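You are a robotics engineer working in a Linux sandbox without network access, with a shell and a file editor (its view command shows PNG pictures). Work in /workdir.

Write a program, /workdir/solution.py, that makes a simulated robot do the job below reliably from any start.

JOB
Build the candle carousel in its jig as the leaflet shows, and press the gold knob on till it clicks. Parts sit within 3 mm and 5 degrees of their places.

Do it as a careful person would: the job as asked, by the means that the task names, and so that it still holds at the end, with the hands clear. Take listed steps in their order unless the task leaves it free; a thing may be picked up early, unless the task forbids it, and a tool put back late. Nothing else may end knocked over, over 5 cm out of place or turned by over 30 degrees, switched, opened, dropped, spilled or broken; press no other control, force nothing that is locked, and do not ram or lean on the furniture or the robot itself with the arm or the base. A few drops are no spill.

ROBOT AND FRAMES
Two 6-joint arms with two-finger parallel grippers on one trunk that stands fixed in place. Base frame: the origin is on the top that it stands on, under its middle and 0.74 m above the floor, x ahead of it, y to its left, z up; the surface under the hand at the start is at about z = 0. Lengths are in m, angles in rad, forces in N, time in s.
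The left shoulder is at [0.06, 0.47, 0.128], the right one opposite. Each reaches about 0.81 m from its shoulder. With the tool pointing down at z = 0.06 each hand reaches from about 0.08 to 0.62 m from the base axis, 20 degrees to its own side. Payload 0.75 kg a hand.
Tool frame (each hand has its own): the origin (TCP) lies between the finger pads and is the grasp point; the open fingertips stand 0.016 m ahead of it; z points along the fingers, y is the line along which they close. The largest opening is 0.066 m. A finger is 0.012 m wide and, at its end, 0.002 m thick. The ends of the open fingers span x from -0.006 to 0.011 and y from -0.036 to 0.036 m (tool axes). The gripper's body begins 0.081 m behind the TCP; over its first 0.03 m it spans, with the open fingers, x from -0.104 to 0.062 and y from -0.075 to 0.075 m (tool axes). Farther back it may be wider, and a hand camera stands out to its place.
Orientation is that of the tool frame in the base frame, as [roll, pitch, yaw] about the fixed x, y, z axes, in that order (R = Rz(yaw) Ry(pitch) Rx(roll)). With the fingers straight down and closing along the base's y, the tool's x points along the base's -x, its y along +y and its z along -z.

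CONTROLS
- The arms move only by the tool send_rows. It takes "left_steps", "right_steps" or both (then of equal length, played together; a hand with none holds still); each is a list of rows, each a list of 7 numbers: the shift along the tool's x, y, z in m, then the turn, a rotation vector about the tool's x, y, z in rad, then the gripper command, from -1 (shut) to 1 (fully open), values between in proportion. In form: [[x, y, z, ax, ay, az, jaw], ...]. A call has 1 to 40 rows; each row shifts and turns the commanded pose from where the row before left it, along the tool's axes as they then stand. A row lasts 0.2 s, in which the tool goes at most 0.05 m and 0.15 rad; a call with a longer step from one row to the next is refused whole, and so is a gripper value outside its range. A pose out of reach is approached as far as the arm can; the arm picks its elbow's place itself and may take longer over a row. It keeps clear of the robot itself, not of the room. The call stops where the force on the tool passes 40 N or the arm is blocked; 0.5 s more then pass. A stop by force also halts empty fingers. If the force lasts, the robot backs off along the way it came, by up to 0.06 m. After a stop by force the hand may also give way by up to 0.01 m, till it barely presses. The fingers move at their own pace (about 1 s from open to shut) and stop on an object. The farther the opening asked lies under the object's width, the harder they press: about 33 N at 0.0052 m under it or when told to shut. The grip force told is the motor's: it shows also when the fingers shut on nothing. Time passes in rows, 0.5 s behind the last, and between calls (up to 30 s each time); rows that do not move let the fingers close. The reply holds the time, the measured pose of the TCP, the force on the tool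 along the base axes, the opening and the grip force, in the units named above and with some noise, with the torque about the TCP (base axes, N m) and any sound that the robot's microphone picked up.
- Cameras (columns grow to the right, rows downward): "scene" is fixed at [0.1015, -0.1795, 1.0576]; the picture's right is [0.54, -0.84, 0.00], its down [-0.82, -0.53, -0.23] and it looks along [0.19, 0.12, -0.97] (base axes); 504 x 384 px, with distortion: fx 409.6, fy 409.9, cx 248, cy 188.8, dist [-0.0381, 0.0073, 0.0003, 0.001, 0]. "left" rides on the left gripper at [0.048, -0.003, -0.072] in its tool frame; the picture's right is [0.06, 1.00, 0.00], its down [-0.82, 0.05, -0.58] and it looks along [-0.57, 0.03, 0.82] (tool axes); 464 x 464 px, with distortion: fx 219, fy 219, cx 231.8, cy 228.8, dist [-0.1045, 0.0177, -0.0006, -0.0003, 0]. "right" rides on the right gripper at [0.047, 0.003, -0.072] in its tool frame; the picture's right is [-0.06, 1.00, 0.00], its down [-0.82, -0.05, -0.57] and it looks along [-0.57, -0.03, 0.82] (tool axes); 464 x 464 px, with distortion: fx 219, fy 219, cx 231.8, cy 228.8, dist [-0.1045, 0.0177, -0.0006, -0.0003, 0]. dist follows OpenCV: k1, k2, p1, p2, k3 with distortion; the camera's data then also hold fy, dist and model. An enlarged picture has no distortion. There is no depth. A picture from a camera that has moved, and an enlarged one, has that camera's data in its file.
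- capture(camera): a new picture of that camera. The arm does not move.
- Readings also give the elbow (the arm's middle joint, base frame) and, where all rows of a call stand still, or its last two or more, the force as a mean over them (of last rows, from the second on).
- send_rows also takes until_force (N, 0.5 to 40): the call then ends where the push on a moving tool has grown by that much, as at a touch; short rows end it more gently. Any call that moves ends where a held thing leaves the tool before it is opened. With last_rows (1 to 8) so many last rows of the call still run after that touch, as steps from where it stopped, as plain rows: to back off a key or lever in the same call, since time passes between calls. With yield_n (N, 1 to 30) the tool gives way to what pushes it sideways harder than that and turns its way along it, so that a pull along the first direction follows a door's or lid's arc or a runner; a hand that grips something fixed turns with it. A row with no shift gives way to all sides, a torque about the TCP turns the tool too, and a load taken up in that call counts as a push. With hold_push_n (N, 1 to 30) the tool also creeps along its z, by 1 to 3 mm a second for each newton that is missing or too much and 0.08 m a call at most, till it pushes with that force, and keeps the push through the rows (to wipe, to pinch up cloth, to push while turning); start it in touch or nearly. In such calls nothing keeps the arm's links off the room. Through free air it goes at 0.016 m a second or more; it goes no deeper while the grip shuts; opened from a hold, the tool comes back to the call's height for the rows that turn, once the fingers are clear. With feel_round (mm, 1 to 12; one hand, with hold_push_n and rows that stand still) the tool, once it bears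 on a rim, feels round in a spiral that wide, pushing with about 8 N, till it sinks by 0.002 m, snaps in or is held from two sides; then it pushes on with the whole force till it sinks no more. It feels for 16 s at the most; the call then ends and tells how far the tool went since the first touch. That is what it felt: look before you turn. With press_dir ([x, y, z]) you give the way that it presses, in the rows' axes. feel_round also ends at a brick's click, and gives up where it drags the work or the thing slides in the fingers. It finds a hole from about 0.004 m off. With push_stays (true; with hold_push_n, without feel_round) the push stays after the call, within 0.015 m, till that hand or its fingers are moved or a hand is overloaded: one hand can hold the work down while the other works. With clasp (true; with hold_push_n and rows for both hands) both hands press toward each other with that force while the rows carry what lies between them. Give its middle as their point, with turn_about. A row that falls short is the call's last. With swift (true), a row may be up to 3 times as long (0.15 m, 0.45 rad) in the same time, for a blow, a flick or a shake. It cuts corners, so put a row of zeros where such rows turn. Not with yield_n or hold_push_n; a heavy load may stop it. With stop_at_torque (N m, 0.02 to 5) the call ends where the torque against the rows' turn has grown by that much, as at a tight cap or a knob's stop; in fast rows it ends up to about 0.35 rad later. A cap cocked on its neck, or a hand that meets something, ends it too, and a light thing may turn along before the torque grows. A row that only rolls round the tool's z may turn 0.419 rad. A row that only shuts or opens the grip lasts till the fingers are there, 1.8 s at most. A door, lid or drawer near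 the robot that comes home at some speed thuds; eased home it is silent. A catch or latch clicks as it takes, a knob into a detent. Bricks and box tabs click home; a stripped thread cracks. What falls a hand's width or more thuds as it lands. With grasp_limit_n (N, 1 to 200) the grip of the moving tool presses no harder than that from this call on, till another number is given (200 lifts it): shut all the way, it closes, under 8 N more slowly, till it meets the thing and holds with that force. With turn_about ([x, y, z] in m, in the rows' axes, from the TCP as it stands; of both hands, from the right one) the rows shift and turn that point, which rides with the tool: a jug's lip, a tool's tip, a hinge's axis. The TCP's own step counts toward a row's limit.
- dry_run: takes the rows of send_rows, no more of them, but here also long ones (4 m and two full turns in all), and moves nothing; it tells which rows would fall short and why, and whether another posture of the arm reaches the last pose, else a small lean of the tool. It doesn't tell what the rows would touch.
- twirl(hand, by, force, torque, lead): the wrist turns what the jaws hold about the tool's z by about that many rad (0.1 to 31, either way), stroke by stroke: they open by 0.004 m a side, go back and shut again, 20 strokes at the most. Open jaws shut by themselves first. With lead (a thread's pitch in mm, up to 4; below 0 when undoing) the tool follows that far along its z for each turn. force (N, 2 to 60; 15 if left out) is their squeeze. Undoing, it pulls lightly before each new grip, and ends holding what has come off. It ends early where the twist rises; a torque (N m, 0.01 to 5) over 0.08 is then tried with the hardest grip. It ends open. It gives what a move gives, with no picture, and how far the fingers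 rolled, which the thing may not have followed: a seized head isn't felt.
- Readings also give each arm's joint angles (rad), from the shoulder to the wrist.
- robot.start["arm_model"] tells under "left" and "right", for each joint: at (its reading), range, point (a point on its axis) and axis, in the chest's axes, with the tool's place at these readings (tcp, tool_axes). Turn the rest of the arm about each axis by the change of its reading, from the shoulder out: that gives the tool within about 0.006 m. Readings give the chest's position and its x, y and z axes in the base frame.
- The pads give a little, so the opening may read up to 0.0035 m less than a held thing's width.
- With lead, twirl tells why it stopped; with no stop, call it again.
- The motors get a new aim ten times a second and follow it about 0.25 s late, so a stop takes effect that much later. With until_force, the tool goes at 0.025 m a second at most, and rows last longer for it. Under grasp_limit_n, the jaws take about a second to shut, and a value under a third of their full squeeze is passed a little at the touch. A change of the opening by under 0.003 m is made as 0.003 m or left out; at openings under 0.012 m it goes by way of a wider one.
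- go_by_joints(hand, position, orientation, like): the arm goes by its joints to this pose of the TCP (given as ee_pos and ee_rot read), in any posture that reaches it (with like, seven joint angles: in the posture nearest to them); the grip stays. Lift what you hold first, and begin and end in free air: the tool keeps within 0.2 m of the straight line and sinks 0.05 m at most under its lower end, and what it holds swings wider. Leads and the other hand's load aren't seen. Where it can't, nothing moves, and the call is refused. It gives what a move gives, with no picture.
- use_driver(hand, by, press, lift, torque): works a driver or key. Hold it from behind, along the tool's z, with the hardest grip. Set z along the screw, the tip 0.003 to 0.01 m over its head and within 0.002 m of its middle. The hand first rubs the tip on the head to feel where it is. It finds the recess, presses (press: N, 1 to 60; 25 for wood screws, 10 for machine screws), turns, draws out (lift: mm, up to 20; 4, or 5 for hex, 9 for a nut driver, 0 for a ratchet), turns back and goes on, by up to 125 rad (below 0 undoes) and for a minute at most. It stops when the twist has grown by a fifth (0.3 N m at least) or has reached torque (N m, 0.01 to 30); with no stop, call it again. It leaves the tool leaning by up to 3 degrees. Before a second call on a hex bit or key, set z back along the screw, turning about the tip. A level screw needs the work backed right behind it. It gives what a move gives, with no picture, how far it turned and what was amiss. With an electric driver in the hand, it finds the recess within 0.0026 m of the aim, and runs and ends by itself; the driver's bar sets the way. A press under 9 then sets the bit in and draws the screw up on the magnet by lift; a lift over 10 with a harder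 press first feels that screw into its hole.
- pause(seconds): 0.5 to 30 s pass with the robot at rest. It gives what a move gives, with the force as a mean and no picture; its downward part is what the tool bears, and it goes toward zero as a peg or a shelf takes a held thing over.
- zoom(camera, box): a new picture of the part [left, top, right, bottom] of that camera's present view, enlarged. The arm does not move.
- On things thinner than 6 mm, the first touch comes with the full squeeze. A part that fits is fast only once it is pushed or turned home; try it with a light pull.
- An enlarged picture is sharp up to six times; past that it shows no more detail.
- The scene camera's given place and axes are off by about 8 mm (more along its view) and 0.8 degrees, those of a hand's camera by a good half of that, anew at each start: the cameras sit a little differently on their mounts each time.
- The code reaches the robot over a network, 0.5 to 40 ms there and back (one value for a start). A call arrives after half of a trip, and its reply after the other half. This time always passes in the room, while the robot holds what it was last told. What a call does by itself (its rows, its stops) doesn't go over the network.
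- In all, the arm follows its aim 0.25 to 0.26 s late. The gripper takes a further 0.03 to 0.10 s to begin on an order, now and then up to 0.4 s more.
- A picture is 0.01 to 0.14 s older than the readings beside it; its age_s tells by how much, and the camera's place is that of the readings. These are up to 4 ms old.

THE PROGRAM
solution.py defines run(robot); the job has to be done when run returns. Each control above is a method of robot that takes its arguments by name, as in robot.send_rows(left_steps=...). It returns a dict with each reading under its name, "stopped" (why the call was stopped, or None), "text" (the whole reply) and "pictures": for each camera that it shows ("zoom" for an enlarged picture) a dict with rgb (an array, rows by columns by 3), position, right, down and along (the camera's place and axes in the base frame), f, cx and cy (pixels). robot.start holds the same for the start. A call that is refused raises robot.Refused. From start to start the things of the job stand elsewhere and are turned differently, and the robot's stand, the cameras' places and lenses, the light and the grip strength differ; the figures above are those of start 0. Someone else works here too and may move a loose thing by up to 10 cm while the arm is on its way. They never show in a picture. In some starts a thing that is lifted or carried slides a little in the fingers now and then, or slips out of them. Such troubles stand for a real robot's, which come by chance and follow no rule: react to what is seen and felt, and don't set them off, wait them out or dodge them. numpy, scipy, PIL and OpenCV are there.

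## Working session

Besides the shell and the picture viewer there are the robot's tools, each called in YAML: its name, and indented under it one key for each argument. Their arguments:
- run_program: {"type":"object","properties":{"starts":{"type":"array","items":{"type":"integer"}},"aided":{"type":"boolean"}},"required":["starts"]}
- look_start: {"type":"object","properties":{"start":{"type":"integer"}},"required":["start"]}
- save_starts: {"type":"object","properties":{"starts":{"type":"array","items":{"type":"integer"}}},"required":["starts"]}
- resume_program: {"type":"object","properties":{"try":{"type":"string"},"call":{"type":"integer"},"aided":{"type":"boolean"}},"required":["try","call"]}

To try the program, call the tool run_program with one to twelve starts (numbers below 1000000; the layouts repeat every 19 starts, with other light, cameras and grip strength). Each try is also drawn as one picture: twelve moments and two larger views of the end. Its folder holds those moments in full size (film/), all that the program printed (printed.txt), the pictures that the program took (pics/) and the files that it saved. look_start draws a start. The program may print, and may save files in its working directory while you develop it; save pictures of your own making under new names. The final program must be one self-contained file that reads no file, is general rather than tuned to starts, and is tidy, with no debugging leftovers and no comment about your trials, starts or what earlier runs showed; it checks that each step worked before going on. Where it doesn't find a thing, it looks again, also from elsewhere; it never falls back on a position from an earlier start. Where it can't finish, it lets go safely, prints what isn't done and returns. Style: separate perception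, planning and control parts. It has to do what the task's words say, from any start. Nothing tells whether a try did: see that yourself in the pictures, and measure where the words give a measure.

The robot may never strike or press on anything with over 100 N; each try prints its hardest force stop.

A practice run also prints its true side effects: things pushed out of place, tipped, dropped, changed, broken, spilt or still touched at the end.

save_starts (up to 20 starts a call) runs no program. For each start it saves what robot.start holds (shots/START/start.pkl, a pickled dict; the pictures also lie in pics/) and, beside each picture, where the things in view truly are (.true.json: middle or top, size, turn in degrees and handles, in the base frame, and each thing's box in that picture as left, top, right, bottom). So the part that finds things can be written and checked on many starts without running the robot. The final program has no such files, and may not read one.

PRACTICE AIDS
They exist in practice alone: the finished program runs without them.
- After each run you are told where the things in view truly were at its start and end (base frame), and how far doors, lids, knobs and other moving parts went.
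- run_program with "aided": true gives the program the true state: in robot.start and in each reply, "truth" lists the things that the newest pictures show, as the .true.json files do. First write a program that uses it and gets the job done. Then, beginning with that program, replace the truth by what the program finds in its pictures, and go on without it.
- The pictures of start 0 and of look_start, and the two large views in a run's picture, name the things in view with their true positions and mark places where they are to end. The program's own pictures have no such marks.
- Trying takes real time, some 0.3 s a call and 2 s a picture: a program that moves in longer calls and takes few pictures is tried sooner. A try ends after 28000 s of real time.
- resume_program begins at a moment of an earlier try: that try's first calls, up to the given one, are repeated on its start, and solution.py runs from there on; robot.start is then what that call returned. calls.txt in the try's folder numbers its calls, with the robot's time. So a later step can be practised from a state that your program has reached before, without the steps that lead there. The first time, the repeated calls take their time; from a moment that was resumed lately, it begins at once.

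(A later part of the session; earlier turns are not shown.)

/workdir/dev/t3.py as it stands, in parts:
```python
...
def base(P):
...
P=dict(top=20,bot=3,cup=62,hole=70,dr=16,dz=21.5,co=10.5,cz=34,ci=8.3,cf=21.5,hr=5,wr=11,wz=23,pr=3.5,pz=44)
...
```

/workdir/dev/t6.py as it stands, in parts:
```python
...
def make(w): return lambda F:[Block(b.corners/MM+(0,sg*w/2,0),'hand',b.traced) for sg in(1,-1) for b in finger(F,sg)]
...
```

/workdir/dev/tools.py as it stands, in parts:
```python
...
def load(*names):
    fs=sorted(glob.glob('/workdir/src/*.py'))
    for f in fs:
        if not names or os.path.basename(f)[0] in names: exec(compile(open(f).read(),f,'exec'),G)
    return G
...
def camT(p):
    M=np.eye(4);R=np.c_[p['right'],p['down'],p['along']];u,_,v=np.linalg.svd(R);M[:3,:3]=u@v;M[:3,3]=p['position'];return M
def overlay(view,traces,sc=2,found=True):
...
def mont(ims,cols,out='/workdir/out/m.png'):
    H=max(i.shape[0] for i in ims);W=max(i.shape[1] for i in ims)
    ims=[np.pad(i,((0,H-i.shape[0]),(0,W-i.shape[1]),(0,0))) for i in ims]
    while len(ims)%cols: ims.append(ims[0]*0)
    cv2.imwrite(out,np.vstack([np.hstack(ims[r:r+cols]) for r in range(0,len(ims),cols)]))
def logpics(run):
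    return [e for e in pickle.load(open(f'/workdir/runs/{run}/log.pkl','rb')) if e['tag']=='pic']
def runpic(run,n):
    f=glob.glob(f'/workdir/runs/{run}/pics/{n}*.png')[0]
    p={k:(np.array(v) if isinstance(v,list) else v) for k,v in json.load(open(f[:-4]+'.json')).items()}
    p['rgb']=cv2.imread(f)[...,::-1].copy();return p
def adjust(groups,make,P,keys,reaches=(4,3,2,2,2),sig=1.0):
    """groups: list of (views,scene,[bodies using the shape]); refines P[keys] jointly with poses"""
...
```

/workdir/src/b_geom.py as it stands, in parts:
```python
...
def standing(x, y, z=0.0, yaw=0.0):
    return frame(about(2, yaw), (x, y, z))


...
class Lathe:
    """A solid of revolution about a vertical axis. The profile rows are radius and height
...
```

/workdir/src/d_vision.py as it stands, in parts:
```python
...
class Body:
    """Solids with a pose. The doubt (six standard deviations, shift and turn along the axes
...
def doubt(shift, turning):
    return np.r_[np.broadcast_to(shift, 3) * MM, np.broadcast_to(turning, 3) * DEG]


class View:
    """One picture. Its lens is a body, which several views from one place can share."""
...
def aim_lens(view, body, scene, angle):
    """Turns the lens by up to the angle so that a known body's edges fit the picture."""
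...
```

View /workdir/out/m.png

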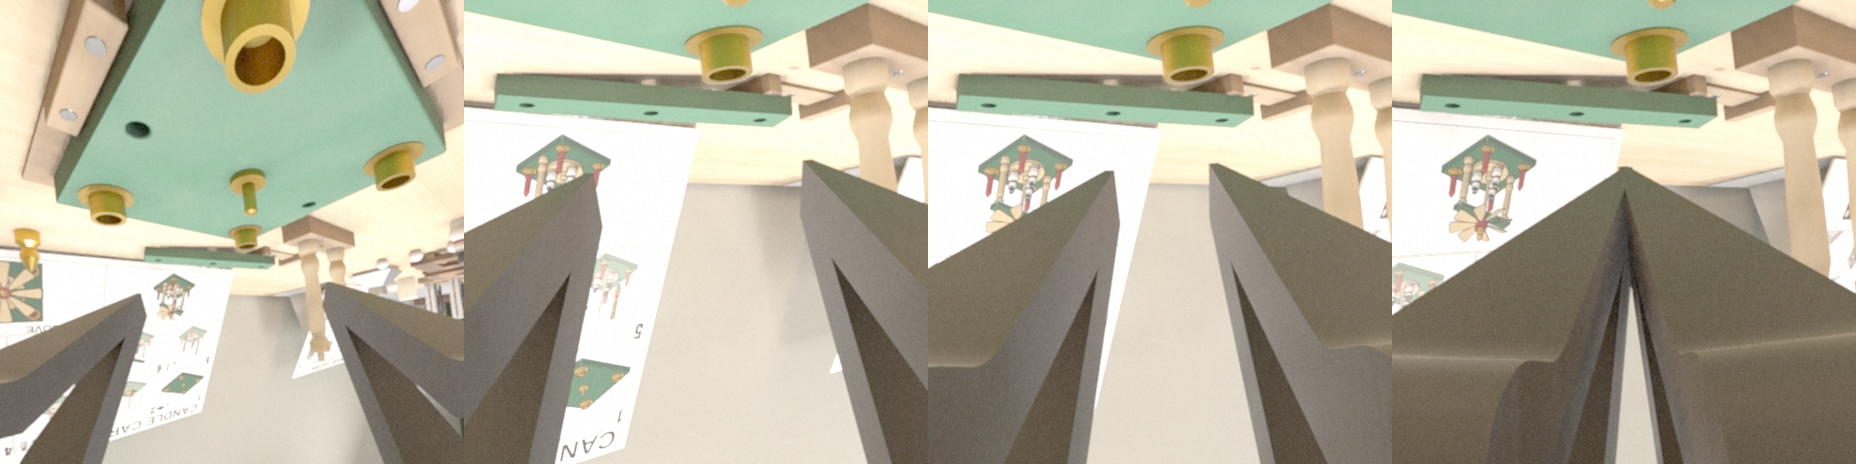

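```bash
cd /workdir
cd dev; cat > t9.py <<'E'
from t3 import *
def prof(rows,P,pre):
    out=[]
    for i,r in enumerate(rows):
        out.append(tuple(P[x] if isinstance(x,str) else x for x in r[:2])+tuple(r[2:]))
    return out
SN=dict(f=10.5,z1=8,r2=12.2,r3=12.5,r4=11.6,r5=9,s=10,s0=27,s1=30.5,h0=8.3,h1=9.5,h2=9.2,h3=7.5,b=10,b0=42,b1=44.5,c=7)
def snow(P): return [Lathe(prof([(0,0,'white'),('f',0),('f','z1'),('r2',14),('r3',18),('r4',22),('r5','s0','red'),('s','s0'),('s','s1'),('h0','s1','white'),('h1',35),('h2',38),('h3','b0','black'),('b','b0'),('b','b1'),('c','b1'),('c',55),(P['c']-1,56),(0,56)],P,''))]
KN=dict(r=10,z1=13,n=4.5,z2=17,o1=7,o2=7.7,o3=6.5,t=1)
def knob(P): return [Lathe(prof([(0,0,'gold'),('r',0),('r','z1'),('n','z2'),('o1',21),('o2',24),('o3',28),('t',36),(0,36)],P,''))]
CA=dict(r=7.3,z1=53,t=3,z2=62)
def candle(P): return [Lathe(prof([(0,0,'red'),('r',0),('r','z1'),('t','z2'),(0,'z2')],P,''))]
FA=dict(r=15,c=1.2,h=2.6)
def fan(P): return [Lathe(prof([(0,0,'red'),('r',0),('r',26-P['c']),(P['r']-P['c'],26),('h',26,'hole'),(0,26)],P,'')),Lathe([(15,10,'wood'),(80,10),(80,12),(15,14)],traced=False)]
TT=dict(d=6,ro=13.7,ri=11,rz=11,rr=30,hr=8,hz=22,h2=27,s=4,sz=138,p=2.5)
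def table(P): return [Lathe(prof([(0,0,'wood'),(47,0),(47,'d'),('hr','d'),('hr','hz'),('s','h2'),('s','sz'),('p','sz','gold'),('p',175.5),(P['p']-1.5,177),(0,177)],P,''))]+[Lathe(prof([('ro','d','wood'),('ro','rz'),('ri','rz'),('ri','d')],P,''),P['rr']*np.array([np.cos(a),np.sin(a)])) for a in np.radians([0,120,240])]
PI=dict(pr=4.7,z0=12,f=11,z1=20,n=8,z2=26,b=11,z3=36,n2=8,z4=48,m1=9,m2=9.6,m3=9.3,n3=8,z5=124,h=11,z6=131,z7=139,tr=4.4)
def pillar(P): return [Lathe(prof([(0,0,'wood'),('pr',0),('pr','z0'),('f','z0'),('f','z1'),('n','z2'),('b','z3'),('n2','z4'),('m1',70),('m2',95),('m3',115),('n3','z5'),('h','z6'),('h','z7'),('tr','z7'),('tr',150),(P['tr']-1,151),(0,151)],P,''))]
pics=[e['pic'] for e in logpics('007_start11')]
sc=lambda n:runpic('004_start11',n)
def run(make,P,items,keys=None,out='m'):
    gs=[]
    for p,pose,extra in items:
        b=Body(make(P),pose); v=View(p,Body([],camT(p),doubt(10,3) if p['position'][1]<.7 else doubt(4,.7)))
        scene=[b]+extra
        s=aim_lens(v,b,scene,(8 if p['position'][1]<.7 else 1.5)*DEG)
        fit([v],scene,(20,14,9,6,4)); print(round(s,2),round(b.support,2),end=' | '); gs.append(([v],scene,[b]))
    adjust(gs,make,P,keys or list(P),(8,6,5,4,3,3,2,2,2),sig=.7)
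    ims=[]
    for vs,s,_ in gs:
        tr=fit(vs,s,(2,)); im=overlay(vs[0],tr,1.5); px=tr[0].pixels*1.5; a=np.maximum(px.min(0)-40,0).astype(int); c=(px.max(0)+40).astype(int); ims.append(im[a[1]:c[1],a[0]:c[0]])
    return ims
if __name__=='__main__':
    ims=run(snow,SN,[(sc('002'),standing(.254,.272),[]),(pics[8],standing(.467,-.1),[]),(pics[21],standing(.254,.272),[])])
    ims+=run(knob,KN,[(pics[6],standing(.474,-.167),[])])
    rack=lambda:Body([box((-17,17),(-200,30),(0,20),'walnut')],standing(.46,-.272),traced=False)
    ims+=run(candle,CA,[(pics[10],standing(.46,-.272,.005),[rack()]),(sc('004'),standing(.46,-.327,.005),[rack()])])
    ims+=run(fan,FA,[(pics[i],standing(.24,-.344),[]) for i in(12,15)]+[(sc('011'),standing(.24,-.344),[])])
    for y in(0,30,60,90):
        b=Body(table(TT),standing(.252,.064,0,(y-67)*DEG)); v=View(pics[17],Body([],camT(pics[17]),doubt(10,3))); print(y,aim_lens(v,b,[b],8*DEG))
    ims+=run(table,TT,[(p,standing(.252,.064,0,(90-67)*DEG),[]) for p in(pics[17],sc('001'),sc('011'))])
    rack=lambda:Body([box((-17,17),(-24,90),(0,18),'walnut')],standing(.385,.027),traced=False)
    ims+=run(pillar,PI,[(p,standing(.385,y,.006),[rack()]) for p,y in((pics[19],.027),(sc('008'),.093),(sc('008'),.027),(sc('004'),.093))])
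    H=max(i.shape[0] for i in ims)
    row=lambda L:np.hstack([np.pad(i,((0,H-i.shape[0]),(0,4),(0,0))) for i in L])
    mont([row(ims[:8]),row(ims[8:])],1)
E
python3 t9.py
```

```text
0.5 0.6 | 0.48 0.66 | 0.58 0.71 | f=11.14(0.06) z1=8.75(0.43) r2=12.91(0.06) r3=12.95(0.05) r4=11.73(0.06) r5=9.07(0.66) s=10.24(0.04) s0=26.35(0.08) s1=30.39(0.11) h0=9.24(0.07) h1=10.10(0.06) h2=9.33(0.18) h3=7.50(0.70) b=10.58(0.04) b0=41.54(0.07) b1=43.58(0.06) c=7.24(0.04)
0.38 0.67 | r=10.03(0.11) z1=11.37(0.22) n=4.91(0.44) z2=17.29(0.50) o1=7.81(0.13) o2=7.96(0.13) o3=6.17(0.14) t=1.00(0.09)
0.75 0.94 | 0.76 0.77 | r=7.30(0.09) z1=53.30(0.52) t=2.95(0.11) z2=61.72(0.51)
0.68 0.86 | 0.51 0.9 | 0.66 0.62 | r=15.89(0.14) c=1.35(0.28) h=2.59(0.09)
0 0.20761502584166416
30 0.40414704252930067
60 0.21106402844127
90 0.21112650401374644
0.21 0.27 | 0.27 0.42 | 0.56 0.77 | d=7.59(0.12) ro=13.95(0.25) ri=12.39(0.33) rz=11.54(0.26) rr=29.70(0.40) hr=9.00(0.10) hz=22.19(0.41) h2=28.08(0.50) s=4.02(0.04) sz=141.04(0.24) p=2.38(0.04)
0.28 0.51 | 0.34 0.36 | 0.35 0.38 | 0.49 0.56 | pr=4.70(0.70) z0=12.65(0.63) f=11.24(0.20) z1=21.94(0.58) n=8.31(0.27) z2=27.57(0.56) b=11.32(0.29) z3=37.97(0.60) n2=7.62(0.19) z4=50.57(0.61) m1=8.71(0.17) m2=9.29(0.11) m3=9.00(0.14) n3=7.04(0.19) z5=121.31(0.38) h=11.19(0.09) z6=127.67(0.38) z7=138.87(0.17) tr=4.06(0.10)
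```

View /workdir/out/m.png

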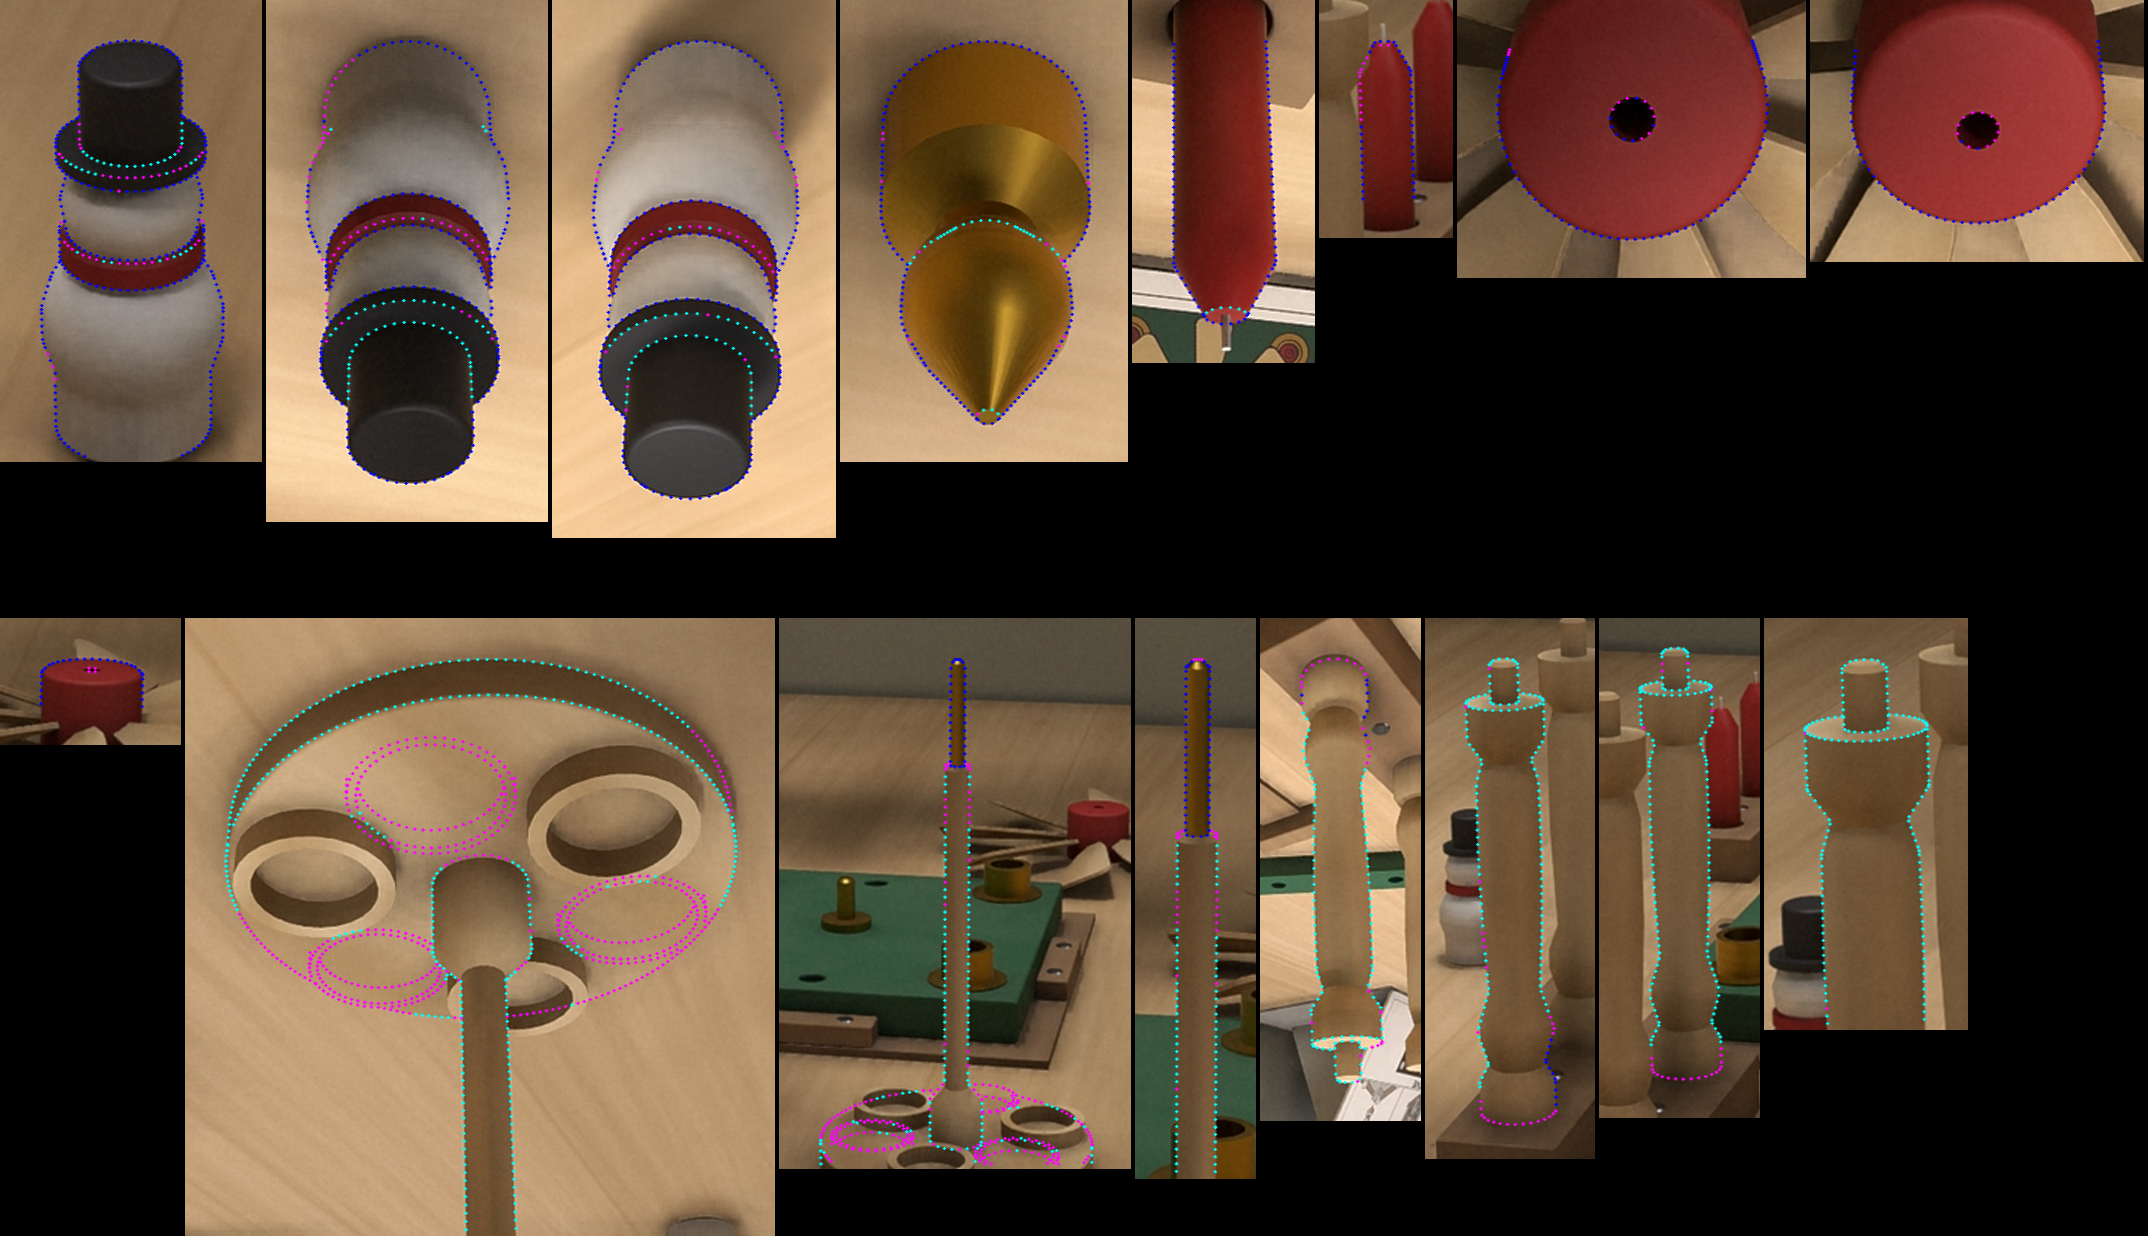

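```bash
cd /workdir; ls; ls src dev runs; wc -l src/*.py dev/*.py
```

```text
dev
out
pics
runs
shots
solution.py
src
start0
dev:
__pycache__
dump.py
kin0.py
mont.py
sheet.py
t1.py
t2.py
t3.py
t4.py
t5.py
t6.py
t7.py
t8.py
t9.py
tools.py
tr.py

runs:
002_start1
003_start0
004_start11
004_start18
005_start18
006_start18
007_start11
008_start18

src:
a_head.py
b_geom.py
d_vision.py
   18 src/a_head.py
  204 src/b_geom.py
  258 src/d_vision.py
    5 dev/dump.py
   66 dev/kin0.py
   10 dev/mont.py
   15 dev/sheet.py
    9 dev/t1.py
   14 dev/t2.py
   27 dev/t3.py
   15 dev/t4.py
   29 dev/t5.py
   20 dev/t6.py
   14 dev/t7.py
   16 dev/t8.py
   46 dev/t9.py
   65 dev/tools.py
    4 dev/tr.py
  835 total
```

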